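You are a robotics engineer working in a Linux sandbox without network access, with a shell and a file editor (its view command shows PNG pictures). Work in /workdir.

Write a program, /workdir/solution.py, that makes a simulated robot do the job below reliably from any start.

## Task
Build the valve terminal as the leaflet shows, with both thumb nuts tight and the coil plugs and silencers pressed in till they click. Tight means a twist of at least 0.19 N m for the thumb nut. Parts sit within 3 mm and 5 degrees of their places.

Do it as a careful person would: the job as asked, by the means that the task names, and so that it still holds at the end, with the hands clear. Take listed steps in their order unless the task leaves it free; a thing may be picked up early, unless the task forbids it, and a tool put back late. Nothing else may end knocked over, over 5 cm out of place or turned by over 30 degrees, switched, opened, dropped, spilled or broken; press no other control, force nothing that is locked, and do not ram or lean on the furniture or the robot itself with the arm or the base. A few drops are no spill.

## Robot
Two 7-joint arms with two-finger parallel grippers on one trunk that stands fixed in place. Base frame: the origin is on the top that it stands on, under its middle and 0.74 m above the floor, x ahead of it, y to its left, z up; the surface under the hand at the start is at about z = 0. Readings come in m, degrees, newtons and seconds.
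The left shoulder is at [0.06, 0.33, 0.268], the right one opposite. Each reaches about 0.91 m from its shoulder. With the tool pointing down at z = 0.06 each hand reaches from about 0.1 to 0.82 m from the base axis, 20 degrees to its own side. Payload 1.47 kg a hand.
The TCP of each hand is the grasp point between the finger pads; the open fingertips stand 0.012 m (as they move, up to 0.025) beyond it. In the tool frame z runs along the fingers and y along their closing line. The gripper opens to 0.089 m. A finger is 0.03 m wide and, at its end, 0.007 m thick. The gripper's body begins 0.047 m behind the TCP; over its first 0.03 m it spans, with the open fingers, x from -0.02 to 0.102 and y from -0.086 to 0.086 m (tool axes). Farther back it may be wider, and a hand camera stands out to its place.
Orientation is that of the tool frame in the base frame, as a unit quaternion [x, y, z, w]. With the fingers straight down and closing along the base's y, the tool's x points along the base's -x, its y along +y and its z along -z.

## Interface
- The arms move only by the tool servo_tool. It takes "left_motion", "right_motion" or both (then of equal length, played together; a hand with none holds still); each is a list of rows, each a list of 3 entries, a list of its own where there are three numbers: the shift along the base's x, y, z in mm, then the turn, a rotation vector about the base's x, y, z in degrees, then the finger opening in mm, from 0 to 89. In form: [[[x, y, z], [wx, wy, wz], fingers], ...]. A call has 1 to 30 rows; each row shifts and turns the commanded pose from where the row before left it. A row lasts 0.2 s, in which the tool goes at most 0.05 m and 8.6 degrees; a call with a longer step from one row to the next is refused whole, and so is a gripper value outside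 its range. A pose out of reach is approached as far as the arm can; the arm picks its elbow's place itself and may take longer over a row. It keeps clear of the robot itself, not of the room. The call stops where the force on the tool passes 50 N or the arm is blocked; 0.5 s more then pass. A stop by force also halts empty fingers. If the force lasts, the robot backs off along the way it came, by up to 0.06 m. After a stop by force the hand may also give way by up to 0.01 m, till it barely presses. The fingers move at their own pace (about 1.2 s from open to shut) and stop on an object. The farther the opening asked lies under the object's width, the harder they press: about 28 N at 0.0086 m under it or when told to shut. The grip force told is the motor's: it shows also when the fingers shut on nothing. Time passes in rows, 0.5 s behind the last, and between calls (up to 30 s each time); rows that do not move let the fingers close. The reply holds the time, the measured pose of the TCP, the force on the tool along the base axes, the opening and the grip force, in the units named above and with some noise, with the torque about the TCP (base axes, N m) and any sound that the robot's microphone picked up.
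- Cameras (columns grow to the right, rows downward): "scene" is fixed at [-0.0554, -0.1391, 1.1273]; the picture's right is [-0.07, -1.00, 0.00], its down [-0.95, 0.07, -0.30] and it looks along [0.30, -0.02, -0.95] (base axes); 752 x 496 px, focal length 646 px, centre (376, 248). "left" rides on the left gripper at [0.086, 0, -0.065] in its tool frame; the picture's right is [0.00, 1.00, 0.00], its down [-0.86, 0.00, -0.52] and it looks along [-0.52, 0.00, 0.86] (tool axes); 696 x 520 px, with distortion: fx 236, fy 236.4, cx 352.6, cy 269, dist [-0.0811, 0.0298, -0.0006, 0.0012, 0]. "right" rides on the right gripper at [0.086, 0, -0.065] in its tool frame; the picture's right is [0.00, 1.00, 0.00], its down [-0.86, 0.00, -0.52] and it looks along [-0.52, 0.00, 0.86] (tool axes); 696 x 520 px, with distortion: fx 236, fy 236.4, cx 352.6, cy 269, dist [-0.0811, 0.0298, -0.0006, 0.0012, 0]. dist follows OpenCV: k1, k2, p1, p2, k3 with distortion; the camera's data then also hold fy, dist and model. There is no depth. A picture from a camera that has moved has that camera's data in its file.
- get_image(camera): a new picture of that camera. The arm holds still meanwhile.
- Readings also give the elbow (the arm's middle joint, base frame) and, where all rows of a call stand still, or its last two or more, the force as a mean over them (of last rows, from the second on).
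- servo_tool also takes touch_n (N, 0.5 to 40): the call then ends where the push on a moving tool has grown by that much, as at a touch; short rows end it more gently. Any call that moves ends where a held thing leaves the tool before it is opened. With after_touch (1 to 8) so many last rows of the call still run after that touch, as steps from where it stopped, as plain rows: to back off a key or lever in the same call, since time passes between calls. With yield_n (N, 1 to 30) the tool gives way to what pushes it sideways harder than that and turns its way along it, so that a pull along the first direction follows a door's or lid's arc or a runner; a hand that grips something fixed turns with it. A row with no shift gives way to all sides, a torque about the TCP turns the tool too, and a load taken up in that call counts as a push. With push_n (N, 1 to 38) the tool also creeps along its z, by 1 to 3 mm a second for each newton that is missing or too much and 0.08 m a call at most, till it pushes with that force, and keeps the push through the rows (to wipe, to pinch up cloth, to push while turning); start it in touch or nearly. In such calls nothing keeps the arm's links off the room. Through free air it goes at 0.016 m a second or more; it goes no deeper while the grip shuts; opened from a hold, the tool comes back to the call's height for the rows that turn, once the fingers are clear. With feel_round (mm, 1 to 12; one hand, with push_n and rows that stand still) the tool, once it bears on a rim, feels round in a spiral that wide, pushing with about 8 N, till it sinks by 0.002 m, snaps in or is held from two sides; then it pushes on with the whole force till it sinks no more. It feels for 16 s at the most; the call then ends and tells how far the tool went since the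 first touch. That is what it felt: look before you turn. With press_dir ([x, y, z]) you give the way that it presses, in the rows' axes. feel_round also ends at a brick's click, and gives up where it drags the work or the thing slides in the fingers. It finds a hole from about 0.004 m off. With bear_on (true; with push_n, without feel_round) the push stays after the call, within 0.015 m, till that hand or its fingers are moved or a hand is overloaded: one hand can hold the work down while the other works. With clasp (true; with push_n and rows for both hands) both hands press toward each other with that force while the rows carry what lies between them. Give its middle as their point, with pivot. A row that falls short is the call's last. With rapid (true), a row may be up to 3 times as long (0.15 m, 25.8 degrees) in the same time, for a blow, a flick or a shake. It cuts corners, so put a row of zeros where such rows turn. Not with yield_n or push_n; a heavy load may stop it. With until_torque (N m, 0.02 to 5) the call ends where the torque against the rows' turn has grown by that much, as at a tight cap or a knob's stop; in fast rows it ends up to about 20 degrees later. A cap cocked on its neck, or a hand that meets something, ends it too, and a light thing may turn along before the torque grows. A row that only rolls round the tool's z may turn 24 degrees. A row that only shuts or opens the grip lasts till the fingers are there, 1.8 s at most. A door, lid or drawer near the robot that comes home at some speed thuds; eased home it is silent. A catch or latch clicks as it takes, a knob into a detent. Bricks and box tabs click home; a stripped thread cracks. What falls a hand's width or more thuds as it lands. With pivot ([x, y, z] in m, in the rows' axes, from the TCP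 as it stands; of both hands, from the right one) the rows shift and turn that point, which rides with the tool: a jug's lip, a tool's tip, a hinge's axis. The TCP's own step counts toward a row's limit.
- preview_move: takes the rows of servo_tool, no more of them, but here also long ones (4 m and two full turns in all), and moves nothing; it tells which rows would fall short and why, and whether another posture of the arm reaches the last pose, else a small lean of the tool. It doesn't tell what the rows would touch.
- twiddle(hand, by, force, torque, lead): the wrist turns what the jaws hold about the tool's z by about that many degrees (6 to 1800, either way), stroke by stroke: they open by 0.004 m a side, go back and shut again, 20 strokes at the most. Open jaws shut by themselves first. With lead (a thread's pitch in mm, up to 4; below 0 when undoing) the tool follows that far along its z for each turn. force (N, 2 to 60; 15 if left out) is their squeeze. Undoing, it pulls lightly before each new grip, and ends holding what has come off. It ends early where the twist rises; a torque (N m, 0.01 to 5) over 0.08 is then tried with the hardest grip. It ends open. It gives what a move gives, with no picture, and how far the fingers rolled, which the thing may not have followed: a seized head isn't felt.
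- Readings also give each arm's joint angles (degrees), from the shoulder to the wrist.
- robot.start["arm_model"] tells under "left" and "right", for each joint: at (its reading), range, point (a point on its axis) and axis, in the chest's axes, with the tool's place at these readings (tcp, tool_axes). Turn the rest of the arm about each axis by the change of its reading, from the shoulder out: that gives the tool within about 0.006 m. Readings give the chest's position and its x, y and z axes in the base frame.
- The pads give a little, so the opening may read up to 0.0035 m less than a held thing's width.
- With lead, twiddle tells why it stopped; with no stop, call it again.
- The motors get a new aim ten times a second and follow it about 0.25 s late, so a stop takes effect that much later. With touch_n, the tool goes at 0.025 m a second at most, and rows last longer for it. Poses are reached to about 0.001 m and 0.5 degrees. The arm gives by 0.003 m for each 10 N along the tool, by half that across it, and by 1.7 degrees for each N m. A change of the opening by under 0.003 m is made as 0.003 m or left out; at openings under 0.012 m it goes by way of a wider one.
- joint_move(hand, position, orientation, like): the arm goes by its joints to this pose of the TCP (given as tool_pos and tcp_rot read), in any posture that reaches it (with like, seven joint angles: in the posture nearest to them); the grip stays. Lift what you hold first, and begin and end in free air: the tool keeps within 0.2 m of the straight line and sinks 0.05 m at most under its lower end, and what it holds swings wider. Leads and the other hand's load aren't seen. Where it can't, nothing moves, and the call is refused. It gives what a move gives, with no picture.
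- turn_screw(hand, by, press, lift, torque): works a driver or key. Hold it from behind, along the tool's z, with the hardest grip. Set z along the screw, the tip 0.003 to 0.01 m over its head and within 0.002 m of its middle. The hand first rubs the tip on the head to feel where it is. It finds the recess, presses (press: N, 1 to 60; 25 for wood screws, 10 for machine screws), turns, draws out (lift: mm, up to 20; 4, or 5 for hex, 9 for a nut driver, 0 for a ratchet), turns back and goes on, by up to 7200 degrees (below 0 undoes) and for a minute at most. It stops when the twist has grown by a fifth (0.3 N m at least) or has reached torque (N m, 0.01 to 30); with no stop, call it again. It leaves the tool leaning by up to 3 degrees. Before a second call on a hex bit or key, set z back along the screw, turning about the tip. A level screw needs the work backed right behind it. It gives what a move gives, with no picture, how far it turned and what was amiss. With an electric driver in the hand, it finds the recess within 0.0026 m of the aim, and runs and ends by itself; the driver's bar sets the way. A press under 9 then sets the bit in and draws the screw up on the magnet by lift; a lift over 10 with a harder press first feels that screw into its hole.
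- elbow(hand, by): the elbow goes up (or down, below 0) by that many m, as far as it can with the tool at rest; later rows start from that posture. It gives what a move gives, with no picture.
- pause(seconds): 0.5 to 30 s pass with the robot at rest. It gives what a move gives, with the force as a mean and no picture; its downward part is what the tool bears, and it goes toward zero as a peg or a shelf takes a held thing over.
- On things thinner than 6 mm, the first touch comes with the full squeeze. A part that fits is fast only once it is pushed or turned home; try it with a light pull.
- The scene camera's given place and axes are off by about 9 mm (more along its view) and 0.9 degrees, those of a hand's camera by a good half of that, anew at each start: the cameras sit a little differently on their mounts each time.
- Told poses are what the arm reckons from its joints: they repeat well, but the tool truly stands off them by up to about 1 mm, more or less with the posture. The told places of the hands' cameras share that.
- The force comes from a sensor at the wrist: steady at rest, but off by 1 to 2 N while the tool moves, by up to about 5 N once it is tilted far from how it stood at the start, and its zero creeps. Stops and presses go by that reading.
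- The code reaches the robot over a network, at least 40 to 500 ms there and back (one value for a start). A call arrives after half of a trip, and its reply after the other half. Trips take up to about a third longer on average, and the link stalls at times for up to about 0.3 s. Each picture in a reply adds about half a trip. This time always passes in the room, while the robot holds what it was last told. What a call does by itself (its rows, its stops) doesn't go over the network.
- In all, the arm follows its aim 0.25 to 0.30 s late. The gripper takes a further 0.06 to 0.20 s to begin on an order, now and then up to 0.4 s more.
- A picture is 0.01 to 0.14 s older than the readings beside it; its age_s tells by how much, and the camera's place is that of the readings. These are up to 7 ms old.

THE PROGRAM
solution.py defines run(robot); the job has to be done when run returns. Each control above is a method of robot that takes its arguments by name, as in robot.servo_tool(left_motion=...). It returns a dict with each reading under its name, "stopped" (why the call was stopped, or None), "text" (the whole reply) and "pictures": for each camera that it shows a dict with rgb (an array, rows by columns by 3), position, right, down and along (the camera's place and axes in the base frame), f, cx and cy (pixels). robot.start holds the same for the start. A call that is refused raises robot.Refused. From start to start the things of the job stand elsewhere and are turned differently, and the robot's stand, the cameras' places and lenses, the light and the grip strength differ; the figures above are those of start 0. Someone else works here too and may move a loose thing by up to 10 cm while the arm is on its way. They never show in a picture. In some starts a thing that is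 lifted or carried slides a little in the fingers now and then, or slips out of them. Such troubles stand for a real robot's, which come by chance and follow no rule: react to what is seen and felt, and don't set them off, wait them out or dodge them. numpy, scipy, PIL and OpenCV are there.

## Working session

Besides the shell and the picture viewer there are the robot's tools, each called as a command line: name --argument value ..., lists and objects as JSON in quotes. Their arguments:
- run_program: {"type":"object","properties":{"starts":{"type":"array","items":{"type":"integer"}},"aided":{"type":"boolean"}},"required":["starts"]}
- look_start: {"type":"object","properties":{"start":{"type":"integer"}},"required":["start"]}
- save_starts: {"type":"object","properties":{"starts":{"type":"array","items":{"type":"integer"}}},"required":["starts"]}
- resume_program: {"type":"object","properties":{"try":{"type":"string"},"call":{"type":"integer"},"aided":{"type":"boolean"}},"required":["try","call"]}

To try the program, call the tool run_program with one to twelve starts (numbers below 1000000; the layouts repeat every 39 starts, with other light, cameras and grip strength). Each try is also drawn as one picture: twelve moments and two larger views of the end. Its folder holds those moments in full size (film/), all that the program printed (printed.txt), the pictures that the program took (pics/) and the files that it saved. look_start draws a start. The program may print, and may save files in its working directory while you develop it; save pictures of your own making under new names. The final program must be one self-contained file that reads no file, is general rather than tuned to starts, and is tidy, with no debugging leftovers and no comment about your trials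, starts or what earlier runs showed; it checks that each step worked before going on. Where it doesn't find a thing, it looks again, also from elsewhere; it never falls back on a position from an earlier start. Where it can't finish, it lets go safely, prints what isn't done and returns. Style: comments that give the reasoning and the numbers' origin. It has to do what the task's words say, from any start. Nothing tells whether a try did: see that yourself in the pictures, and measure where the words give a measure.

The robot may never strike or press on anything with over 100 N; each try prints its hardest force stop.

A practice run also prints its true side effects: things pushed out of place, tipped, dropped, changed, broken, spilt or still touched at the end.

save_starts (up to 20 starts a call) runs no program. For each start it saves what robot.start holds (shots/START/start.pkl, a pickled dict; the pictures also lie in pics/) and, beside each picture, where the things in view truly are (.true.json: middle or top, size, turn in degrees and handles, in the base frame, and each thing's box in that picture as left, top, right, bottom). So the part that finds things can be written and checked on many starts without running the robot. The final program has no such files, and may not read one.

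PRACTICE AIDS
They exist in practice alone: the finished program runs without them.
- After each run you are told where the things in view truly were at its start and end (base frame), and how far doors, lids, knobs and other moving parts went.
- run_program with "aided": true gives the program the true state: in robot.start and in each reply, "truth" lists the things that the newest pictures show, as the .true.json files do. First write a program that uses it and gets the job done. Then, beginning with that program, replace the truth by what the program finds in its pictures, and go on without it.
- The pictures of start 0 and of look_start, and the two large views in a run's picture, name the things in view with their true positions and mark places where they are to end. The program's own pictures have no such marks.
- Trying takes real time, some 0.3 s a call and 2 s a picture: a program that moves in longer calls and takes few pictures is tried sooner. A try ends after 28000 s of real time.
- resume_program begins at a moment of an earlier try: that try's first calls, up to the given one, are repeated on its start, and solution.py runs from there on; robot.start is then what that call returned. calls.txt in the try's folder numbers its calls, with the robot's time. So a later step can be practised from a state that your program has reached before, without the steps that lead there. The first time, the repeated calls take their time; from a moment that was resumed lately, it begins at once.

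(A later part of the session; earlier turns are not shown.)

```bash
cd /workdir && cat src/55_grasps.py src/60_plans.py
```

```text
# ---------------------------------------------------------------- how the parts can be held and how they lie

Grasp = namedtuple("Grasp", "tool width cost")  # the tool's pose in the part's frame
TIP_GAP = 1.8  # left between a fingertip and what the part rests on


def pinch(tip, way, closing, width, costs=(0, 0)):
    """The two grasps whose fingertips point this way and end at tip: the camera may be on either side."""
    way = unit(np.asarray(way, float))
    return [Grasp(frame(np.cross(y, way), y, way, tip - way * tip_reach(width)), width, cost)
            for y, cost in zip((closing, -closing), costs)]


def slanted(corner, slant, width, cost):
    """A grasp for a part that lies on its -y side and is to stand up, the fingers slant degrees from upright at first.

    The fingertips' lowest corner then is at this (y, z) of the part. The camera has to be on the upper side.
    """
    sine, cosine = np.sin(np.radians(slant)), np.cos(np.radians(slant))
    tip = np.r_[0, corner] + FINGER_HALF * np.array([0, sine, -cosine])
    return [grasp for grasp in pinch(tip, (0, -cosine, -sine), X, width, (cost, cost)) if grasp.tool[1, 0] > 0]


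def all_round(solid, closing_axes):
    """Grasps of a solid from twelve sides; the slanting ones can turn it from one face on to the next."""
    grasps = []
    for k, angle in itertools.product(closing_axes, np.radians(np.arange(0, 360, 30))):
        i, j = np.eye(3)[[(k + 1) % 3, (k + 2) % 3]]
        way, across = np.cos(angle) * i + np.sin(angle) * j, np.cos(angle) * j - np.sin(angle) * i
        # The fingertips' corners stay short of the faces that they point at.
        deepest = np.minimum(solid.half - TIP_GAP - FINGER_HALF * np.abs(across), 8)
        tip = solid.centre + np.sign(way) * (np.abs(way) > 0.1) * deepest
        grasps += pinch(tip, way, np.eye(3)[k], 2 * solid.half[k], [10 + 8 * abs(np.sin(2 * angle)) + solid.half[k] / 4] * 2)
    return grasps


class Kind:
    """A sort of part: its shape, how many there are, the turns that leave it alike, the ways it can lie, and its grasps."""

    def __init__(self, shape, count, turns, rests, fitting, turning):
        self.shape, self.name, self.count = shape, shape.name, count
        self.fitting, self.grasps = fitting, fitting + turning
        self.twins = np.array([shift(*shape.middle) @ turn(vector) @ shift(*-shape.middle) for vector in turns])
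        self.spheres = np.vstack([spheres_in(solid, 7) for solid in shape.solids if solid.half.min() > 1])
        # Each rest has the part's body over the origin; the first is how it is laid out.
        body = max(shape.solids, key=lambda solid: solid.half.prod())
        tipped = [turn(vector) @ shift(*-body.centre) for vector in rests]
        self.rests = [raised(pose, -apply(pose, shape.edge_points)[:, 2].min()) for pose in tipped]

    def twin_near(self, pose, other):
        """Of the poses that look like this one, the one turned most like the other."""
        poses = pose @ self.twins
        return poses[(poses[:, :3, :3] * other[:3, :3]).sum((1, 2)).argmax()]

    def can_hold(self, grasp, rest):
        """Whether the hand keeps off the table with this grasp on a part that lies so."""
        placed = carry(rest @ self.twins @ grasp.tool, hand_spheres(grasp.width))
        return (placed[..., 2] - placed[..., 3]).min(-1).max() > 0.4

    def turns_needed(self):
        """For each rest, how often a part has to be put down on another side before it can be fitted."""
        holds = np.array([[self.can_hold(grasp, rest) for grasp in self.grasps] for rest in self.rests])
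        needed = np.where(holds[:, :len(self.fitting)].any(1), 0, 9)
        for _ in self.rests:
            needed = np.minimum(needed, np.where(holds @ holds.T, needed + 1, 9).min(1))
        return needed


def valve_kind(shape):
    # Between fitted neighbours the gap is 14 wide: the fingers' thin ends go between the bodies, ahead of the coils.
    fitting = pinch((0, -11, 16), -Z, X, 22, (12, 0))
    return Kind(shape, 2, [0 * Z], [0 * Z, 90 * Y, -90 * Y, -90 * X, 90 * X, 143 * X], fitting, all_round(shape.solids[0], (0, 1)))


QUARTERS = [90 * k * Z for k in range(4)]
ROUND = [15 * k * Z for k in range(24)]
WHITE, BLUE = valve_kind(WHITE_VALVE), valve_kind(BLUE_VALVE)
BLANK = Kind(BLOCK, 1, [0 * Z, 180 * Z], [0 * Z, 90 * Y], pinch((0, -11, 16), -Z, X, 22, (12, 0)), all_round(BLOCK.solids[0], (0, 1)))
# Behind the fitted bar only station 4 has no coil, so that is where a finger has room.
CLAMP = Kind(BAR, 1, [0 * Z, 180 * Z], [0 * Z], pinch((STATIONS[3], 0, TIP_GAP), -Z, Y, 14, (6, 0)),
             [grasp for x in (-60, -20, 0, 20, 60) for grasp in pinch((x, 0, TIP_GAP), -Z, Y, 14, [10 + abs(x) / 4] * 2)])
THUMB = Kind(NUT, 2, ROUND, [0 * Z, 90 * X, 180 * X], pinch((0, 0, 3), -Z, Y, 24.6)[:1], all_round(NUT.solids[0], (0,)))
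# Where a lying plug or silencer has no room at its sides, it can be taken by its ends.
COIL_PLUG = Kind(PLUG, 4, QUARTERS, [90 * X, 0 * Z, 180 * X],
                 slanted((TIP_GAP - 9, 17), 55, 18, 0) + slanted((TIP_GAP - 9, 21), 45, 18, 3) + pinch((0, 0, 6), -Z, X, 18)[:1],
                 all_round(PLUG.solids[0], (0,)) + pinch((0, TIP_GAP - 9, 13.5), -Y, Z, 27, (25, 25)))
MUFFLER = Kind(SILENCER, 2, ROUND, [93 * X, 180 * X],
               slanted((TIP_GAP - 7.7, 33), 55, 15.4, 0) + slanted((TIP_GAP - 7.7, 37), 45, 15.4, 3),
               all_round(rod(0, 0, 7.7, (20.4, 49.5)), (0,)) + pinch((0, -5, 24.8), -Y, Z, 49.5, (25, 25)))
STAND = Kind(HOLDER, 1, [0 * Z, 180 * Z], [0 * Z], [], [])
KINDS = [WHITE, BLUE, BLANK, CLAMP, THUMB, COIL_PLUG, MUFFLER, STAND]
# ---------------------------------------------------------------- planning a part's way

# How an arm gets at a part: the part's pose as the grasp takes it, the opening of the fingers,
# the tool's pose in free air from which it comes down, and the arm's posture up there.
Access = namedtuple("Access", "pose opening hover joints cost")
Move = namedtuple("Move", "arm grasp pick place fits")


class Thing:
    """A part at a pose, with how sharply and how surely it was last seen there."""

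    def __init__(self, kind, pose):
        self.kind, self.pose, self.fitted = kind, pose, False
        self.sharpness, self.trust, self.inspected = 0.0, 0.0, False

    @property
    def middle(self):
        return apply(self.pose, self.kind.shape.middle)

    @property
    def solids(self):
        return [(self.pose, solid) for solid in self.kind.shape.solids]


class Bench:
    """What is known to stand on the table, and the ways to move a part among it."""

    def __init__(self, rig):
        self.rig, self.things = rig, []
        self.manifold = None
        self.fixtures = []  # posed solids besides the manifold: the leaflet, the wall and the side tables
        self.barred = []  # arms with tool poses that turned out not to work

    def solids(self, without=None):
        posed = self.fixtures + [solid for thing in self.things if thing is not without for solid in thing.solids]
        return posed + [(self.manifold, solid) for solid in MANIFOLD.solids if self.manifold is not None]

    def loose(self, kind):
        return [thing for thing in self.things if thing.kind is kind and not thing.fitted]

    def space(self, arm, without=None, parked=False):
        other = self.rig.other(arm)
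        return Space(arm, other, other.parking if parked else other.joints, self.solids(without))

    def send(self, arm, joints, opening=None):
        """Takes an arm to a posture, with the other one out of its way."""
        other = self.rig.other(arm)
        if not other.parked:
            other.travel(other.parking, self.space(other))
        if opening is not None and abs(opening - arm.asked) > 0.5:
            arm.grip(opening)
        arm.travel(joints, self.space(arm))

    def access(self, arm, space, kind, grasp, poses, gaps, tries=3):
        """The cheapest way for an arm to get a grasp on to a part in one of some poses, for each way to bend the wrist.

        The gaps are what the fingers may stand open on each side of the part, the wider ones preferred.
        """
        tools, options = poses @ grasp.tool, []
        usable = space.for_hand(tools, hand_spheres(grasp.width)) > 0.4
        for side, tool in self.barred:
            usable &= (side != arm.side) | (length(difference(np.broadcast_to(tool, tools.shape), tools)) > 20)
        rows = np.flatnonzero(usable)
        for gap in gaps:
            if len(rows):
                spheres = hand_spheres(grasp.width + 2 * gap)
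                way = np.array([raised(tools[rows], height) for height in (0, 6, 14, LIFT)])
                room = space.for_hand(way, spheres, -np.inf).min(0)
                cost = 2 * (gaps[0] - gap) + 2 * np.maximum(0, 7 - room)
                cost += np.maximum(0, 22 - space.body.clearance(carry(way, spheres)).min(0))
                options += [(c, row, grasp.width + 2 * gap) for c, row, r in zip(cost, rows, room) if r > 0.4]
                rows = rows[room < 4]
        # Worth trying first are the poses that lean the hand towards its shoulder and keep its roll joint free.
        outward = unit((tools[:, :3, 3] - arm.chain.shoulder) * (1, 1, 0))
        awkward = -10 * (outward * tools[:, :3, 2]).sum(1) + 20 * np.maximum(0, -(outward * tools[:, :3, 0]).sum(1) - 0.75)
        load, best = carry(inverse(grasp.tool), kind.spheres), {}
        for cost, row, opening in sorted(options, key=lambda option: option[0] + awkward[option[1]])[:tries]:
            above = raised(tools[row], LIFT)
            hover = space.way_up(above, hand_spheres(opening), load)
            postures = {} if hover is None else arm.reach([hover, above, tools[row]], space)
            for bend, (joints, cramp) in postures.items():
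                if bend not in best or cost + cramp < best[bend].cost:
                    best[bend] = Access(poses[row], opening, hover, joints, cost + cramp)
        return best

    def plan(self, thing, goal, staging=True):
        """The next move for a part: straight to its goal if one grasp does that, else to a place from where one does."""
        kind = thing.kind
        spaces = {arm: self.space(arm, thing, parked=True) for arm in self.rig.arms}

        def access(arm, grasp, pose, gaps=PICK_GAPS, tries=3):
            return self.access(arm, spaces[arm], kind, grasp, pose @ kind.twins, gaps, tries)

        @functools.cache
        def fitting(arm, index):
            return access(arm, kind.fitting[index], goal, RELEASE_GAPS)

        def direct(pose):
            moves = []
            for arm, (index, grasp) in itertools.product(spaces, enumerate(kind.fitting)):
                for bend, pick in access(arm, grasp, pose).items():
                    if bend in fitting(arm, index):  # the robot does not flip its wrist with a load
                        moves.append(Move(arm, grasp, pick, fitting(arm, index)[bend], True))
            return min(moves, key=move_cost, default=None)

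        best = direct(thing.pose)
        if not staging or (best and move_cost(best) < AWKWARD):
            return best
        picks = sorted(((arm, grasp, pick) for arm in spaces for grasp in kind.grasps
                        for pick in access(arm, grasp, thing.pose, tries=2).values()),
                       key=lambda pick: pick[1].cost + pick[2].cost)
        options = [(kind.turns_needed[r], order, rest) for order, (_, grasp, _) in enumerate(picks)
                   for r, rest in enumerate(kind.rests) if kind.can_hold(grasp, rest)]
        spots, fallback = self.free_spots(thing), None
        for turns, order, rest in sorted(options, key=lambda option: option[:2])[:6]:
            arm, grasp, pick = picks[order]
            for spot, yaw in itertools.product(spots, (0, 180, 45, 225, 90, 270, 135, 315)):
                pose = shift(*spot) @ turn((heading(self.manifold) + yaw) * Z) @ rest
                place = access(arm, grasp, pose, tries=2).get(np.sign(pick.joints[5]))
                if place and place.cost < AWKWARD / 2:
                    move, onward = Move(arm, grasp, pick, place, False), turns or direct(pose)
                    if turns or (onward and move_cost(onward) < AWKWARD):
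                        return best if best and move_cost(best) < move_cost(move) + AWKWARD / 2 else move
                    fallback = fallback or (onward and move)
        return best or fallback

    def free_spots(self, thing, count=5):
        """Open places on the table to put a part down, at an easy reach and not far from where it is."""
        grid = apply(self.manifold, np.array(list(itertools.product(range(-440, 441, 20), range(-260, 121, 20), [0]))))
        radius = length(thing.kind.shape.bounds.half[:2])
        body = [(np.eye(4), solid) for arm in self.rig.arms for solid in TRUNK + arm.chain.column]
        probes = np.column_stack([grid + 10 * Z, np.full(len(grid), radius)])[:, None]
        room = Obstacles(self.solids(thing) + body).clearance(probes, 90)
        reaches = np.array([length((grid - arm.chain.shoulder)[:, :2]) for arm in self.rig.arms])
        cost = 0.1 * length(grid - thing.middle) - room + 0.4 * np.maximum(0, np.abs(reaches - 480) - 110).sum(0)
        cost[(room < 15) | (length(grid - thing.middle) < 30)] = np.inf
        spots = []
        while len(spots) < count and np.isfinite(cost.min()):
            spots.append(grid[cost.argmin()])
            cost[length(grid - spots[-1]) < 90] = np.inf
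        return spots


def move_cost(move):
    return move.grasp.cost + move.pick.cost + move.place.cost + 0.02 * length(move.pick.joints - move.place.joints)


AWKWARD = 56.0  # a move that costs more is cramped enough to prefer putting the part down on the way
LIFT = 25.0  # the last stretch down to a part, and the first one up, is always plumb
PICK_GAPS, RELEASE_GAPS = (10, 6, 3.5), (3, 2)
```

```bash
cd /workdir && cat src/80_handling.py src/90_job.py
```

```text
# ---------------------------------------------------------------- picking up and putting down

def gap_between(kind, pose, other):
    """How far a part's middle is shifted (mm), and the part turned (degrees), from one pose to another."""
    to_middle = shift(*kind.shape.middle)
    step = difference(pose @ to_middle, other @ to_middle)
    return length(step[:3]), length(step[3:])


class Hold:
    """A part between an arm's fingers, with its pose in the tool's frame."""

    def __init__(self, thing, move):
        self.thing, self.move, self.arm, self.shape = thing, move, move.arm, thing.kind.shape
        # Closing, the fingers centre the part and square it up; along their faces it stays as it lay.
        to_middle = shift(*self.shape.middle)
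        planned = inverse(move.grasp.tool) @ to_middle
        step = difference(planned, inverse(self.arm.tool) @ thing.pose @ to_middle) * (1, 0, 1, 0, 1, 0)
        self.pose = moved(planned, step) @ inverse(to_middle)

    @property
    def lost(self):
        return self.arm.opening < self.move.grasp.width - 4.5  # the pads give by up to 3.5

    def measure(self, view):
        """Finds the part in the fingers, where it may have slid downward and outward, and gives its edges' support."""
        cover, slide = Obstacles((view.tool, solid) for solid in self.arm.cover(0)), unit(view.tool[:3, 2] - Z)
        axes = frame(np.cross(view.tool[:3, 1], slide), view.tool[:3, 1], slide, 0 * Z)
        # The camera lies in the plane that a part can swivel in, so only the long bar shows a swivel.
        swivels = (0, -4, 4) if self.thing.kind is CLAMP else (0,)
        guesses = [shift(*(slid * slide)) @ view.tool @ turn(angle * Y) @ self.pose for slid in (0, 2, 4.5) for angle in swivels]
        fits = [best_fit(view, self.shape, some, cover, stiffness((0.05, 0.5, 0.5, 0.1, 0.05 + max(swivels), 0.1), axes))
                for some in (guesses[:1], guesses)]
        pose, backing = fits[int(fits[1][1] > fits[0][1] + 0.1)]
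        self.pose = inverse(view.tool) @ pose
        self.arm.load = carry(self.pose, self.thing.kind.spheres)
        return backing


class Hands:
    """Takes parts from the table and puts them back on it."""

    def __init__(self, lookout):
        self.lookout, self.bench = lookout, lookout.bench
        self.hold = None

    def look_again(self, arm, thing):
        """Finds a part anew in this arm's picture, and gives it as it now lies; it has to be about where it was."""
        thing.sharpness = 0
        self.lookout.observe(arm, arm.look())
        near = [other for other in self.bench.loose(thing.kind) if length(other.middle - thing.middle) < 20]
        if not near:
            raise Setback(f"the {thing.kind.name} is no longer there")
        return min(near, key=lambda other: length(other.middle - thing.middle))

    def pick(self, thing, move):
        """Takes a part and lifts it into free air."""
        bench, arm, kind, grasp = self.bench, move.arm, thing.kind, move.grasp
        try:
            bench.send(arm, move.pick.joints, move.pick.opening)
        except Setback:
            bench.barred.append((arm.side, move.pick.pose @ grasp.tool))
            raise
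        thing = self.look_again(arm, thing)
        pose = kind.twin_near(thing.pose, move.pick.pose)
        access = bench.access(arm, bench.space(arm, thing), kind, grasp, pose[None], PICK_GAPS).get(np.sign(arm.joints[5]))
        if access is None or gap_between(kind, move.pick.pose, pose)[1] > 20:
            raise Setback(f"the {kind.name} lies otherwise than it seemed")
        move, tool = move._replace(pick=access), pose @ grasp.tool
        if access.opening != move.pick.opening or abs(arm.asked - access.opening) > 0.5:
            arm.grip(access.opening)
        try:
            arm.go(access.hover)
            arm.go(raised(tool, LIFT), touch_n=8)
            arm.go(tool, pace=5, touch_n=8, rest=1)
        except Setback:
            bench.barred.append((arm.side, tool))
            thing.sharpness = 0
            raise

        # Someone may have moved it meanwhile; if not, this closest look tells best how it will sit in the fingers.
        view, thing.pose = arm.look(), pose
        cover = Obstacles(self.lookout.scene(arm, view.tool, [other for other in bench.things if other is not thing], grown=0))
        if refine(view, thing, cover, stiffness((1.5, 1.5, 0.3, 0.2, 0.2, 3))) < 0.4:
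            thing.sharpness = 0
            raise Setback(f"the {kind.name} is not between the fingers")
        arm.grip(0)
        if abs(arm.opening - grasp.width + 1.5) > 3:
            thing.sharpness = 0
            arm.grip(access.opening)
            raise Setback(f"the fingers did not close on the {kind.name} as they should")
        bench.things.remove(thing)
        self.hold = Hold(thing, move)
        arm.load = carry(self.hold.pose, kind.spheres)
        arm.go(raised(tool, LIFT), pace=12)
        arm.go(access.hover, pace=15)

    def carry_to(self, access):
        hold = self.hold
        try:
            self.bench.send(hold.arm, access.joints)
        except Setback:
            if not hold.lost:
                self.bench.barred.append((hold.arm.side, access.pose @ hold.move.grasp.tool))
            raise

    def let_go(self, opening):
        """Opens the fingers; the part stays where the hand has it."""
        hold, self.hold = self.hold, None
        hold.thing.pose, hold.thing.sharpness = hold.arm.tool @ hold.pose, 0
        hold.arm.load = hold.arm.load[:0]
        self.bench.things.append(hold.thing)
        hold.arm.grip(opening)

    def set_down(self, access):
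        """Puts the held part on the table, by touch."""
        hold, arm = self.hold, self.hold.arm
        self.carry_to(access)
        hold.measure(arm.look())
        # However the part sits in the fingers now, the hand keeps its planned tilt and only stops higher or lower.
        tool = access.pose @ hold.move.grasp.tool
        tool = raised(tool, max(-apply(tool @ hold.pose, hold.shape.edge_points)[:, 2].min(), -1))
        arm.go(raised(tool, LIFT), touch_n=8)
        arm.go(raised(tool, 6), touch_n=8)
        arm.servo(raised(tool, -3), pace=1.5, touch_n=3)
        if hold.lost:
            raise Setback(f"the {hold.thing.kind.name} slipped")
        self.let_go(access.opening)
        self.lookout.upset.add(hold.thing.kind)
        self.withdraw(arm)
        self.lookout.observe(arm, arm.look())

    def withdraw(self, arm):
        """Takes a hand up into free air."""
        space, hand = self.bench.space(arm), hand_spheres(arm.opening)
        if space.for_hand(arm.tool[None], np.vstack([hand, arm.load]), FLOOR - MARGIN)[0] <= MARGIN:
            above = raised(arm.aim, LIFT)
            hover = space.way_up(above, hand, arm.load)
            arm.servo(above, pace=12)
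            arm.servo(raised(above, 70) if hover is None else hover)

    def recover(self):
        """After a setback: puts back what is still held, frees the hands, and looks at where it happened."""
        for _ in range(3):
            if self.hold and not self.hold.lost:
                try:
                    self.withdraw(self.hold.arm)
                    self.set_down(self.hold.move.pick)
                except Setback:
                    continue
        if self.hold and not self.hold.lost:  # no way back: down to whatever lies below, so that nothing falls
            arm = self.hold.arm
            arm.servo(raised(arm.aim, -arm.aim[2, 3]), pace=3, touch_n=4)
            self.let_go(arm.opening + 6)
        if self.hold:
            arm = self.hold.arm
            self.lookout.upset.add(self.hold.thing.kind)
            self.lookout.suspect(arm.tool[:3, 3], 3)
            self.hold, arm.load = None, arm.load[:0]
        for arm in self.bench.rig.arms:
            if not arm.parked:
                self.withdraw(arm)
                self.lookout.observe(arm, arm.look())
# ---------------------------------------------------------------- the job

# A step of the leaflet: its part's place on the manifold, from how far above that the part slides on to it,
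# and how far above it the part comes to rest: a nut on the thread's start, a push fit on its catch.
Step = namedtuple("Step", "name kind place depth rest")
BAR_FOOT, NUT_FOOT = DECK + 30, DECK + 40
STEPS = [Step(f"{kind.name} in station {number}", kind, shift(STATIONS[number - 1], 0, DECK), 6, 0)
         for number, kind in ((1, WHITE), (2, BLUE), (3, WHITE), (5, BLUE), (4, BLANK))]
STEPS += [Step("clamp bar", CLAMP, shift(0, STUDS[0][1], BAR_FOOT), STUD_TOP - BAR_FOOT + 1, 0)]
STEPS += [Step(f"{side} thumb nut", THUMB, shift(x, y, NUT_FOOT), STUD_TOP - NUT_FOOT, 6)
          for side, (x, y) in zip(("left", "right"), STUDS)]
STEPS += [Step(f"coil plug in station {number}", COIL_PLUG, shift(STATIONS[number - 1], COIL_Y, DECK + COIL_TOP), 7.5, 4)
          for number in (1, 2, 3, 5)]
STEPS += [Step(f"{side} silencer", MUFFLER, shift(x, y, PORT_TOP - STEM), STEM, 1.5) for side, (x, y) in zip(("left", "right"), PORTS)]

PITCH = 1.0  # of the M6 studs
TIGHT = 0.26  # N m: the 0.19 that the task asks for, and a third more for the wrist's reading


@functools.lru_cache(maxsize=2)
def terminal(names):
    """The manifold with the parts of these steps on it, as one shape."""
    parts = [solid._replace(centre=solid.centre + step.place[:3, 3]) for step in STEPS if step.name in names
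             for solid in step.kind.shape.solids]
    return Shape("terminal", MANIFOLD.solids + parts, spacing=1.5)


class Job:
    """Goes through the leaflet's steps, and checks each."""

    def __init__(self, robot):
        self.rig = Rig(robot)
        self.bench = Bench(self.rig)
        self.lookout = Lookout(self.bench)
        self.hands = Hands(self.lookout)
        self.fitted = {}  # the things in place, by their steps' names

    def build(self):
        self.lookout.begin()
        self.lookout.survey()
        for step in STEPS:
            self.persist(step.name, lambda: self.install(step))
            # A nut tightened alone would lever the bar's other end up, so both are run down first.
            if step.name == "right thumb nut":
                for nut in [each for each in STEPS if each.kind is THUMB][::-1]:
                    self.persist(f"tightening the {nut.name}", lambda: self.tighten(nut))

    def persist(self, name, attempt):
        """Repeats an attempt till it says that it is done, clearing up after each setback."""
        for _ in range(12):
            try:
                if attempt():
                    return
            except Setback as setback:
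                print(f"{name}: {setback}")
                self.hands.recover()
        raise Setback(f"{name} did not succeed")

    # ------------------------------------------------ getting a part to its place

    def install(self, step):
        """Makes one move towards a step; tells whether its part is in place now."""
        bench, goal = self.bench, self.bench.manifold @ step.place
        things = sorted(self.lookout.find(step.kind), key=lambda thing: length(thing.middle - goal[:3, 3]))
        plans = [(thing, bench.plan(thing, goal, staging=False)) for thing in things]
        plans = sorted(((thing, move) for thing, move in plans if move and move_cost(move) < AWKWARD), key=lambda plan: move_cost(plan[1]))
        for thing, move in itertools.chain(plans, ((thing, bench.plan(thing, goal)) for thing in things)):
            if thing.sharpness < 0.7 and not thing.inspected:
                thing.inspected = True
                self.lookout.inspect(thing)
                return False
            if move:
                self.hands.pick(thing, move)
                if move.fits:
                    self.insert(step)
                else:
                    self.hands.set_down(move.place)
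                return move.fits
        bench.barred.clear()
        raise Setback(f"there is no way to get hold of the {step.kind.name}")

    def manifold_in(self, arm, view, step, extra=()):
        """The manifold's pose as this picture shows it round a step's place, which cancels the errors of arm and camera."""
        shape = terminal(frozenset(self.fitted) - {step.name}).around(step.place[:3, 3], 100 + step.kind.shape.bounds.half[0])
        loose = [solid for thing in self.bench.things if not thing.fitted for solid in thing.solids]
        cover = Obstacles([(view.tool, solid) for solid in arm.cover(1.5)] + loose + list(extra))
        return fit_pose(shape, self.bench.manifold, [(view, cover)], stiffness((0.8, 0.8, 0.5, 0.15, 0.15, 0.15)), (5, 4, 3, 2, 1.5, 1.5))

    def aim(self, step):
        """The tool's pose that puts the held part in its place, from one picture that shows both."""
        hold, arm = self.hands.hold, self.hands.hold.arm
        view = arm.look()
        if hold.lost or hold.measure(view) < 0.3:
            raise Setback(f"the {step.kind.name} does not sit well in the fingers")
        manifold = self.manifold_in(arm, view, step, [(view.tool @ hold.pose, solid) for solid in hold.shape.solids])
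        tool = manifold @ inverse(self.bench.manifold) @ hold.move.place.pose @ inverse(hold.pose)
        # The planned pose has room; one that makes up for a slide may not.
        way = np.array([raised(tool, height) for height in (0, 8, 16, 30)])
        if (self.bench.space(arm).for_hand(way, hand_spheres(hold.move.grasp.width)).min() < -1
                or length(difference(tool, hold.move.place.pose @ hold.move.grasp.tool)[3:]) > 20):
            raise Setback(f"the {step.kind.name} has slid too far in the fingers")
        return tool

    def insert(self, step):
        """Takes the held part to its place and makes it fast there."""
        hands, hold, arm = self.hands, self.hands.hold, self.hands.hold.arm
        hands.carry_to(hold.move.place)
        tool = self.aim(step)
        arm.go(raised(tool, max(LIFT, step.depth + 12)), touch_n=8)
        for _ in range(3):
            arm.go(raised(tool, step.depth + 8), touch_n=8, rest=1)
            tool = self.aim(step)
            arm.go(raised(tool, step.depth + 3), touch_n=8, rest=1)
            if self.seat(step, arm, tool):
                break
            if hold.lost:
                raise Setback(f"the {step.kind.name} slipped")
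            arm.servo(raised(arm.aim, step.depth + 8 + tool[2, 3] - arm.aim[2, 3]), pace=8)
        else:
            raise Setback(f"the {step.kind.name} does not go in")
        hands.let_go(hold.move.place.opening)
        if step.kind is THUMB:
            self.run_down(step, arm, hold.thing, tool)
        hands.withdraw(arm)
        height = self.locate(step, arm, hold.thing)
        if abs(height - step.rest * (step.kind is not THUMB)) > 2.5:
            raise Setback(f"the {step.kind.name} stands {height:.1f} mm off its seat")
        hold.thing.pose, hold.thing.fitted = self.bench.manifold @ step.place, True
        self.fitted[step.name] = hold.thing

    def seat(self, step, arm, tool):
        """Lowers the part by touch and feels for its way in if it stands on a rim; tells whether it came to rest."""
        arm.servo(raised(arm.aim, -step.depth - 8), pace=2, touch_n=5)
        if arm.tool[2, 3] - tool[2, 3] > step.rest + 1.5 and not self.hands.hold.lost:
            arm.servo(rest=3, push_n=8, feel_round=3, press_dir=[0, 0, -1])
        # A valve that has swivelled by 4 degrees in the fingers stays 2 mm high till it is let go.
        return not self.hands.hold.lost and arm.tool[2, 3] - tool[2, 3] < step.rest + min(3.5, 0.55 * (step.depth - step.rest))

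    def locate(self, step, arm, thing):
        """Looks for a part that was let go on its place; gives how high it stands above its seat."""
        view, shape = arm.look(), step.kind.shape
        self.bench.things.remove(thing)
        manifold = self.manifold_in(arm, view, step, thing.solids)
        cover = Obstacles(self.lookout.scene(arm, view.tool, self.bench.things, grown=1))
        place = manifold @ step.place
        guesses = [raised(place, height) for height in np.arange(0, step.depth + 2, 3)]
        pose, backing = best_fit(view, shape, guesses, cover, stiffness((0.3, 0.3, 3, 0.5, 0.5, 0.5)))
        if backing < 0.45:
            self.lookout.upset.add(step.kind)
            self.lookout.suspect(place[:3, 3], 3)
            raise Setback(f"the {step.kind.name} is not on its place")
        thing.pose = self.bench.manifold @ inverse(manifold) @ pose
        self.bench.things.append(thing)
        return pose[2, 3] - place[2, 3]

    # ------------------------------------------------ the nuts

    def twiddle(self, arm, degrees, **options):
        reply = self.rig.call("twiddle", hand=arm.side, by=degrees, force=15, lead=PITCH * np.sign(degrees), **options)
        arm.aim, arm.asked = arm.tool, arm.opening
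        return reply

    def run_down(self, step, arm, thing, tool):
        """Turns a nut down its stud till it is just clear of the bar."""
        for _ in range(6):
            height = self.locate(step, arm, thing)
            if height < 0.9:
                return
            here = shift(*(tool[:3, 3] - arm.tool[:3, 3])) @ arm.tool  # over the stud, however the wrist is rolled
            arm.go(raised(here, height), pace=5, rest=1)
            if self.twiddle(arm, max(90, 360 * min(height - 0.3, 4) / PITCH))["stopped"] and height < 5:
                return

    def come_over(self, step, grasps, gap):
        """Brings a hand plumb over a part on its place; gives the arm and the tool's pose for one of these grasps."""
        bench, thing = self.bench, self.fitted[step.name]
        options = [(access.cost + grasp.cost + 20 * arm.parked, arm, grasp, access) for arm in self.rig.arms for grasp in grasps
                   for access in bench.access(arm, bench.space(arm, thing, parked=True), step.kind, grasp,
                                              thing.pose[None], (gap,)).values()]
        if not options:
            bench.barred.clear()
            raise Setback("neither hand gets at it")
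        _, arm, grasp, access = min(options, key=lambda option: option[0])
        bench.send(arm, access.joints, access.opening)
        tool = self.manifold_in(arm, arm.look(), step, thing.solids) @ step.place @ grasp.tool
        arm.go(raised(tool, LIFT), touch_n=8)
        return arm, tool

    def tighten(self, step):
        arm, tool = self.come_over(step, [THUMB.fitting[0]._replace(tool=twin @ THUMB.fitting[0].tool) for twin in THUMB.twins[::3]], 6)
        arm.go(raised(tool, 1), pace=5, touch_n=8, rest=1)
        for _ in range(5):
            reply = self.twiddle(arm, 720, torque=TIGHT)
            # It is tight once a fresh grip meets the whole torque without turning it any further.
            if "rose to the torque" in (reply["stopped"] or "") and reply["fingers rolled"] < 45:
                self.hands.withdraw(arm)
                return True
        raise Setback("it does not get tight")


def run(robot):
    job = Job(robot)
    try:
        job.build()
    except Setback as setback:
        print(f"Stopped: {setback}. Not done: {', '.join(step.name for step in STEPS if step.name not in job.fitted)}.")
    job.hands.recover()
```

```bash
cd /workdir && cat src/40_vision.py src/45_evidence.py
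```

```text
# ---------------------------------------------------------------- pictures

class Camera:
    """A hand camera: its lens, and where it sits on the hand, as told and as measured."""

    def __init__(self, picture, tool):
        self.focal = np.array([picture["f"], picture.get("fy", picture["f"])])
        self.centre = np.array([picture["cx"], picture["cy"]]) - 0.5  # told from the first pixel's corner
        self.distortion = np.array(picture.get("dist", np.zeros(5)), float)
        self.told_mount = inverse(tool) @ self.told_pose(picture)
        self.mount = self.told_mount.copy()
        self.size = columns, rows = np.array(np.shape(picture["rgb"])[1::-1])
        self.coarse_rays = self.rays(np.stack(np.meshgrid(np.arange(0.5, columns, 2), np.arange(0.5, rows, 2)), -1))
        self.table_colour = None

    @staticmethod
    def told_pose(picture):
        return frame(picture["right"], picture["down"], picture["along"], 1000 * np.array(picture["position"]))

    def pixels(self, points):
        """Where points in the camera's frame show; those far outside the lens's field go far outside the picture."""
        k1, k2, p1, p2, k3 = self.distortion.tolist()
        depth = np.maximum(points[..., 2], 1e-3)
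        x, y = np.clip(points[..., 0] / depth, -3, 3), np.clip(points[..., 1] / depth, -3, 3)
        r2 = x * x + y * y
        radial = 1 + r2 * (k1 + r2 * (k2 + r2 * k3))
        bent = [x * radial + 2 * p1 * x * y + p2 * (r2 + 2 * x * x), y * radial + p1 * (r2 + 2 * y * y) + 2 * p2 * x * y]
        return np.stack(bent, -1) * self.focal + self.centre

    def shows(self, pixels, border=3):
        return ((pixels >= border) & (pixels < self.size - 1 - border)).all(-1)

    def rays(self, pixels):
        flat = ((np.asarray(pixels, float) - self.centre) / self.focal).reshape(-1, 1, 2)
        straight = cv2.undistortPointsIter(flat, np.eye(3), self.distortion, None, None, (cv2.TERM_CRITERIA_COUNT, 20, 0))
        return unit(np.column_stack([straight[:, 0], np.ones(len(flat))]))


class View:
    """One picture, with the pose and the opening of the hand that took it."""

    def __init__(self, camera, picture, opening):
        self.camera, self.opening = camera, opening
        self.tool = camera.told_pose(picture) @ inverse(camera.told_mount)
        self.rgb = cv2.GaussianBlur(np.asarray(picture["rgb"], np.float32), (0, 0), 0.6)
        self.shows, self.size = camera.shows, camera.size

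    @property
    def pose(self):
        return self.tool @ self.camera.mount

    @property
    def eye(self):
        return self.pose[:3, 3]

    def pixels(self, points):
        return self.camera.pixels(apply(inverse(self.pose), points))

    def scale(self, point):
        """Pixels per mm at a point."""
        return self.camera.focal[0] / length(point - self.eye)

    def sample(self, image, pixels):
        """The image's values at pixels (rows x columns x 2)."""
        return cv2.remap(image, pixels.astype(np.float32), None, cv2.INTER_LINEAR, borderMode=cv2.BORDER_REPLICATE)


# Where the picture's edges lie from a shape's outline: for each outline point its miss in pixels,
# how the outline moves when the point does (pixels per mm, base axes), and a weight of 0 to 1.
Match = namedtuple("Match", "points slopes misses weights solids")


def match_edges(view, shape, pose, cover, reach):
    """Looks across the outline, up to reach pixels either way, for the step in colour that belongs to it."""
    points, outward, solids, along = shape.outline(apply(inverse(pose), view.eye))
    points, outward, along = apply(pose, points), outward @ pose[:3, :3].T, unit(along) @ pose[:3, :3].T
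    pixels = view.pixels(points)
    keep = view.shows(pixels)
    keep[keep] = ~cover.hide(view.eye, points[keep] - 2 * unit(points[keep] - view.eye), 0.6)
    points, outward, along, solids, pixels = points[keep], outward[keep], along[keep], solids[keep], pixels[keep]
    if not len(points):
        return Match(points, points, np.zeros(0), np.zeros(0), solids)
    motion = np.stack([(view.pixels(points + 0.05 * axis) - pixels) / 0.05 for axis in (X, Y, Z)], -1)
    tangent = unit((motion @ along[..., None])[..., 0])
    normal = tangent[:, ::-1] * (1, -1)
    normal *= np.sign((normal * (motion @ outward[..., None])[..., 0]).sum(1))[:, None]

    offsets = np.arange(-np.ceil(reach) - 1, np.ceil(reach) + 1.25, 0.5)
    across = pixels[:, None] + offsets[:, None] * normal[:, None]
    profile = sum(view.sample(view.rgb, across + side * tangent[:, None]) for side in (-0.8, 0, 0.8)) / 3
    step = length(profile[:, 2:] - profile[:, :-2])
    before, strength, after = step[:, :-2], step[:, 1:-1], step[:, 2:]
    # Grain makes steps of 2 to 3 grey levels a pixel; beyond 10 an edge is as sure as it gets.
    merit = (strength >= before) * (strength > after) * strength / (strength + 10)
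    merit = merit * np.exp(-0.5 * (offsets[2:-2] / (0.7 * reach)) ** 2)
    rows, best = np.arange(len(points)), merit.argmax(1)
    a, b, c = before[rows, best], strength[rows, best], after[rows, best]
    misses = offsets[2:-2][best] + 0.25 * np.clip((a - c) / np.minimum(a - 2 * b + c, -1e-6), -1, 1)
    weights = (merit[rows, best] > 0) * np.clip((b - 3) / 9, 0, 1)
    return Match(points, (normal[:, None] @ motion)[:, 0], misses, weights, solids)


def normal_equations(match, pivot, reach):
    """Robust least-squares terms for a shift (mm) and a turn (degrees) of the matched points about a pivot."""
    slopes = np.hstack([match.slopes, np.radians(np.cross(match.points - pivot, match.slopes))])
    # Neighbouring points share their errors, so each counts as if it were good to a pixel only.
    weights = match.weights / (1 + (match.misses / (0.3 * reach)) ** 2) ** 2
    return slopes.T @ (slopes * weights[:, None]), slopes.T @ (weights * match.misses)


def stiffness(spread, axes=np.eye(4)):
    """The information that says: off by about spread (three shifts, three turns) along and about these axes."""
    both = np.kron(np.eye(2), axes[:3, :3])
    return both @ np.diag(1 / np.square(spread, dtype=float)) @ both.T


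def fit_pose(shape, pose, sights, prior, reaches=(4, 3, 2, 2, 1.5, 1.5), expected=None):
    """Moves a pose till the outline lies on the edges in all sights, each a view with what covers the thing there.

    The prior holds the thing's middle near the expected pose, or near the first guess.
    """
    to_middle = shift(*shape.middle)
    middle, anchor = pose @ to_middle, (pose if expected is None else expected) @ to_middle
    for reach in reaches:
        hessian, pull = prior.copy(), prior @ difference(middle, anchor)
        for view, cover in sights:
            match = match_edges(view, shape, middle @ inverse(to_middle), cover, reach)
            more_hessian, more_pull = normal_equations(match, middle[:3, 3], reach)
            hessian, pull = hessian + more_hessian, pull + more_pull
        middle = moved(middle, np.linalg.solve(hessian, pull))
    return middle @ inverse(to_middle)




def support(view, shape, pose, cover):
    """The share of a shape's visible outline that lies on edges in the picture."""
    match = match_edges(view, shape, pose, cover, 2)
    slack = 0.6 + 0.25 * view.scale(apply(pose, shape.middle))  # grain, and what the shape is off by
    return (match.weights * (np.abs(match.misses) < slack)).sum() / max(len(match.misses), 10)


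def best_fit(view, shape, guesses, cover, prior):
    """Of the fits from several first guesses, the one with the most support, and that support."""
    poses = [fit_pose(shape, guess, [(view, cover)], prior, (5, 4, 3, 2, 1.5, 1.5)) for guess in guesses]
    return max(((pose, support(view, shape, pose, cover)) for pose in poses), key=lambda fit: fit[1])
# ---------------------------------------------------------------- telling things by their colours

SHADES = np.array(list(PALETTE.values()), np.float32)
TABLE_TOP, LIGHT, BRASS, GLINT = (list(PALETTE).index(name) for name in ("table", "light", "brass", "glint"))
STRAY = 1.5  # the density of colours that belong to no material, such as a blurred edge's; the materials' peak at 10 to 900
FARTHEST = 560.0  # from there a plug is seven pixels wide

# How a picture bears out a pose: the fit of its colours from -1 to 1, the share of it that shows,
# and how sharply it is seen (pixels per mm, marked down if partly hidden).
Appraisal = namedtuple("Appraisal", "fit share sharpness")


def density(tones, colours):
    """How common these tones (two chroma axes and log brightness) are on these materials."""
    hue, hue_scatter, dim, dim_saturation, bright, bright_saturation, scatter = np.moveaxis(SHADES[colours], -1, 0)
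    cosine, sine = np.cos(np.radians(hue)), np.sin(np.radians(hue))
    u, v, light = np.moveaxis(tones, -1, 0)
    within = np.clip(light, dim, bright)
    saturation = dim_saturation + (within - dim) * ((bright_saturation - dim_saturation) / (bright - dim))
    off = (((v * cosine - u * sine) / hue_scatter) ** 2 + ((u * cosine + v * sine - saturation) / scatter) ** 2
           + ((light - within) / 0.12) ** 2)
    return (1 + off / 6) ** -5 / (2 * np.pi * hue_scatter * scatter * (bright - dim))


class Evidence:
    """A picture read against the known scene, which is drawn at half size: how far off each pixel is, and how well explained."""

    def __init__(self, view, posed):
        self.view, self.posed, self.masks = view, [], {}
        self.rays = view.camera.coarse_rays @ view.pose[:3, :3].T
        self.shape = tuple(view.size[::-1] // 2)
        self.depth, self.colours = np.full(self.shape, np.inf), np.full(self.shape, -1)
        self.paint(posed)
        small = cv2.resize(view.rgb, self.shape[::-1], interpolation=cv2.INTER_AREA)
        table = small[(self.colours == TABLE_TOP) & (self.depth < 600)]
        if len(table) > 4000 or view.camera.table_colour is None:
            view.camera.table_colour = np.median(table if len(table) else small.reshape(-1, 3), axis=0)
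        # Against a true grey, the table's beige has 7 % more red and 13 % less blue than green.
        rgb = (view.rgb + 6) * (np.float32([1.07, 1, 0.87]) / (view.camera.table_colour + 6))
        light = rgb.mean(2, keepdims=True)
        self.tones = np.dstack([rgb / light @ np.float32([[0.816, 0], [-0.408, 0.707], [-0.408, -0.707]]), np.log(light)])
        self.coarse_tones = cv2.resize(self.tones, self.shape[::-1], interpolation=cv2.INTER_AREA)

    def paint(self, posed):
        """Draws more solids into the known scene."""
        self.posed += posed
        depth, struck = Obstacles(posed).cast(self.view.eye, self.rays)
        colours = np.array([list(PALETTE).index(solid.colour) if solid.colour else -1 for _, solid in posed] + [-1])
        nearer = depth.reshape(self.shape) < self.depth
        self.depth[nearer], self.colours[nearer] = depth.reshape(self.shape)[nearer], colours[struck].reshape(self.shape)[nearer]

    @staticmethod
    def gain(tones, colours, known):
        """From -1 to 1, how much better a material explains a tone than the known one; 0 where none is known."""
        new, old = density(tones, colours), density(tones, known)
        new = new + 0.5 * density(tones, GLINT) * (colours == BRASS)  # brass mirrors the lamp
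        return (new - old - 0.3 * STRAY) / (new + old + STRAY) * (known >= 0)

    def weigh(self, shape, poses):
        """For a stack of a shape's poses, in pixels: what each explains, what of it can be judged, and all of it."""
        relative = (inverse(self.view.pose) @ poses).astype(np.float32)
        facing = shape.facing(-(relative[:, None, :3, 3] @ relative[:, :3, :3])[:, 0])
        which, sample = np.nonzero(facing)
        points = apply(relative, shape.face_points)[which, sample].astype(np.float32)
        pixels, ranges = self.view.camera.pixels(points), length(points)
        column, row = np.clip(pixels + 0.5, 0, self.view.size - 1).astype(int).T
        known = self.colours[row // 2, column // 2]
        judged = self.view.shows(pixels) & (ranges < self.depth[row // 2, column // 2] + 4) & (known >= 0)
        areas = facing[which, sample] * self.view.camera.focal[0] ** 2 / ranges ** 3
        gains = self.gain(self.tones[row, column], shape.face_colours[sample], known)
        return [np.bincount(which, areas * share, len(poses)) for share in (judged * gains, judged, 1)]

    def appraise(self, shape, pose):
        explained, judged, whole = (area[0] for area in self.weigh(shape, pose[None]))
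        share = judged / max(whole, 1)
        return Appraisal(explained / max(judged, 1), share, self.view.scale(apply(pose, shape.middle)) * share ** 2)

    def patches(self, colours):
        """The patches on the table that one of these materials explains far better, each as its area and its pixels."""
        table = (self.colours == TABLE_TOP) & (self.depth < FARTHEST)
        # Round each known outline lies a fringe of blur, and of what the drawing misses.
        table = cv2.erode(table.astype(np.uint8), np.ones((3, 3))) > 0
        if colours not in self.masks:
            self.masks[colours] = np.zeros(self.shape, np.uint8)
            gains = [self.gain(self.coarse_tones[table], list(PALETTE).index(colour), TABLE_TOP) for colour in colours]
            self.masks[colours][table] = np.max(gains, 0) > 0.5
        labels = cv2.connectedComponents(cv2.morphologyEx(self.masks[colours] * table, cv2.MORPH_OPEN, np.ones((2, 2))))[1].ravel()
        camera = self.view.camera
        sides = 2 * self.depth.ravel().clip(0, FARTHEST) * camera.coarse_rays[:, 2] ** 1.5 / camera.focal[0]
        return [(area, np.flatnonzero(labels == k)) for k, area in enumerate(np.bincount(labels, sides ** 2)) if k and area > 50]


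def planar(values):
    """A stack of poses from rows of x, y and a turn about z."""
    poses = np.tile(np.eye(4), (len(values), 1, 1))
    cosine, sine = np.cos(np.radians(values[:, 2])), np.sin(np.radians(values[:, 2]))
    poses[:, :2, 3], poses[:, 0, 0], poses[:, 0, 1], poses[:, 1, 0], poses[:, 1, 1] = values[:, :2], cosine, -sine, sine, cosine
    return poses


def climb(merit, values, half, steps=(3, 2.2, 1.7, 1.2, 0.9, 0.7), flips=False):
    """Breeds rows of x, y and turn towards the highest merit, for a shape of these half sizes; gives the best row and its merit."""
    chance = np.random.default_rng(0)
    merits, spread = merit(values), np.r_[np.sqrt(half[:2] / half[:2].min()), 60 / length(half)]
    for step in steps:
        best = np.argsort(-merits)[:12]
        parents, (first, second, third) = values[best], chance.integers(len(best), size=(3, 70))
        # The difference of two good rows points along the ridge that they lie on; a flip tries the shape's other ways round.
        between = parents[second] - parents[third]
        between[:, 2] = (between[:, 2] + 45) % 90 - 45
        children = parents[first // 2] + between * chance.random((70, 1))
        children += (planar(children)[:, :3, :3] @ chance.normal(0, step * spread, (70, 3))[..., None])[..., 0]
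        if flips:
            children[:9] = np.repeat(parents[:3], 3, 0) + np.tile([90, 180, 270], 3)[:, None] * Z
        values, merits = np.vstack([parents, children]), np.append(merits[best], merit(children))
    return values[merits.argmax()], merits.max()
```

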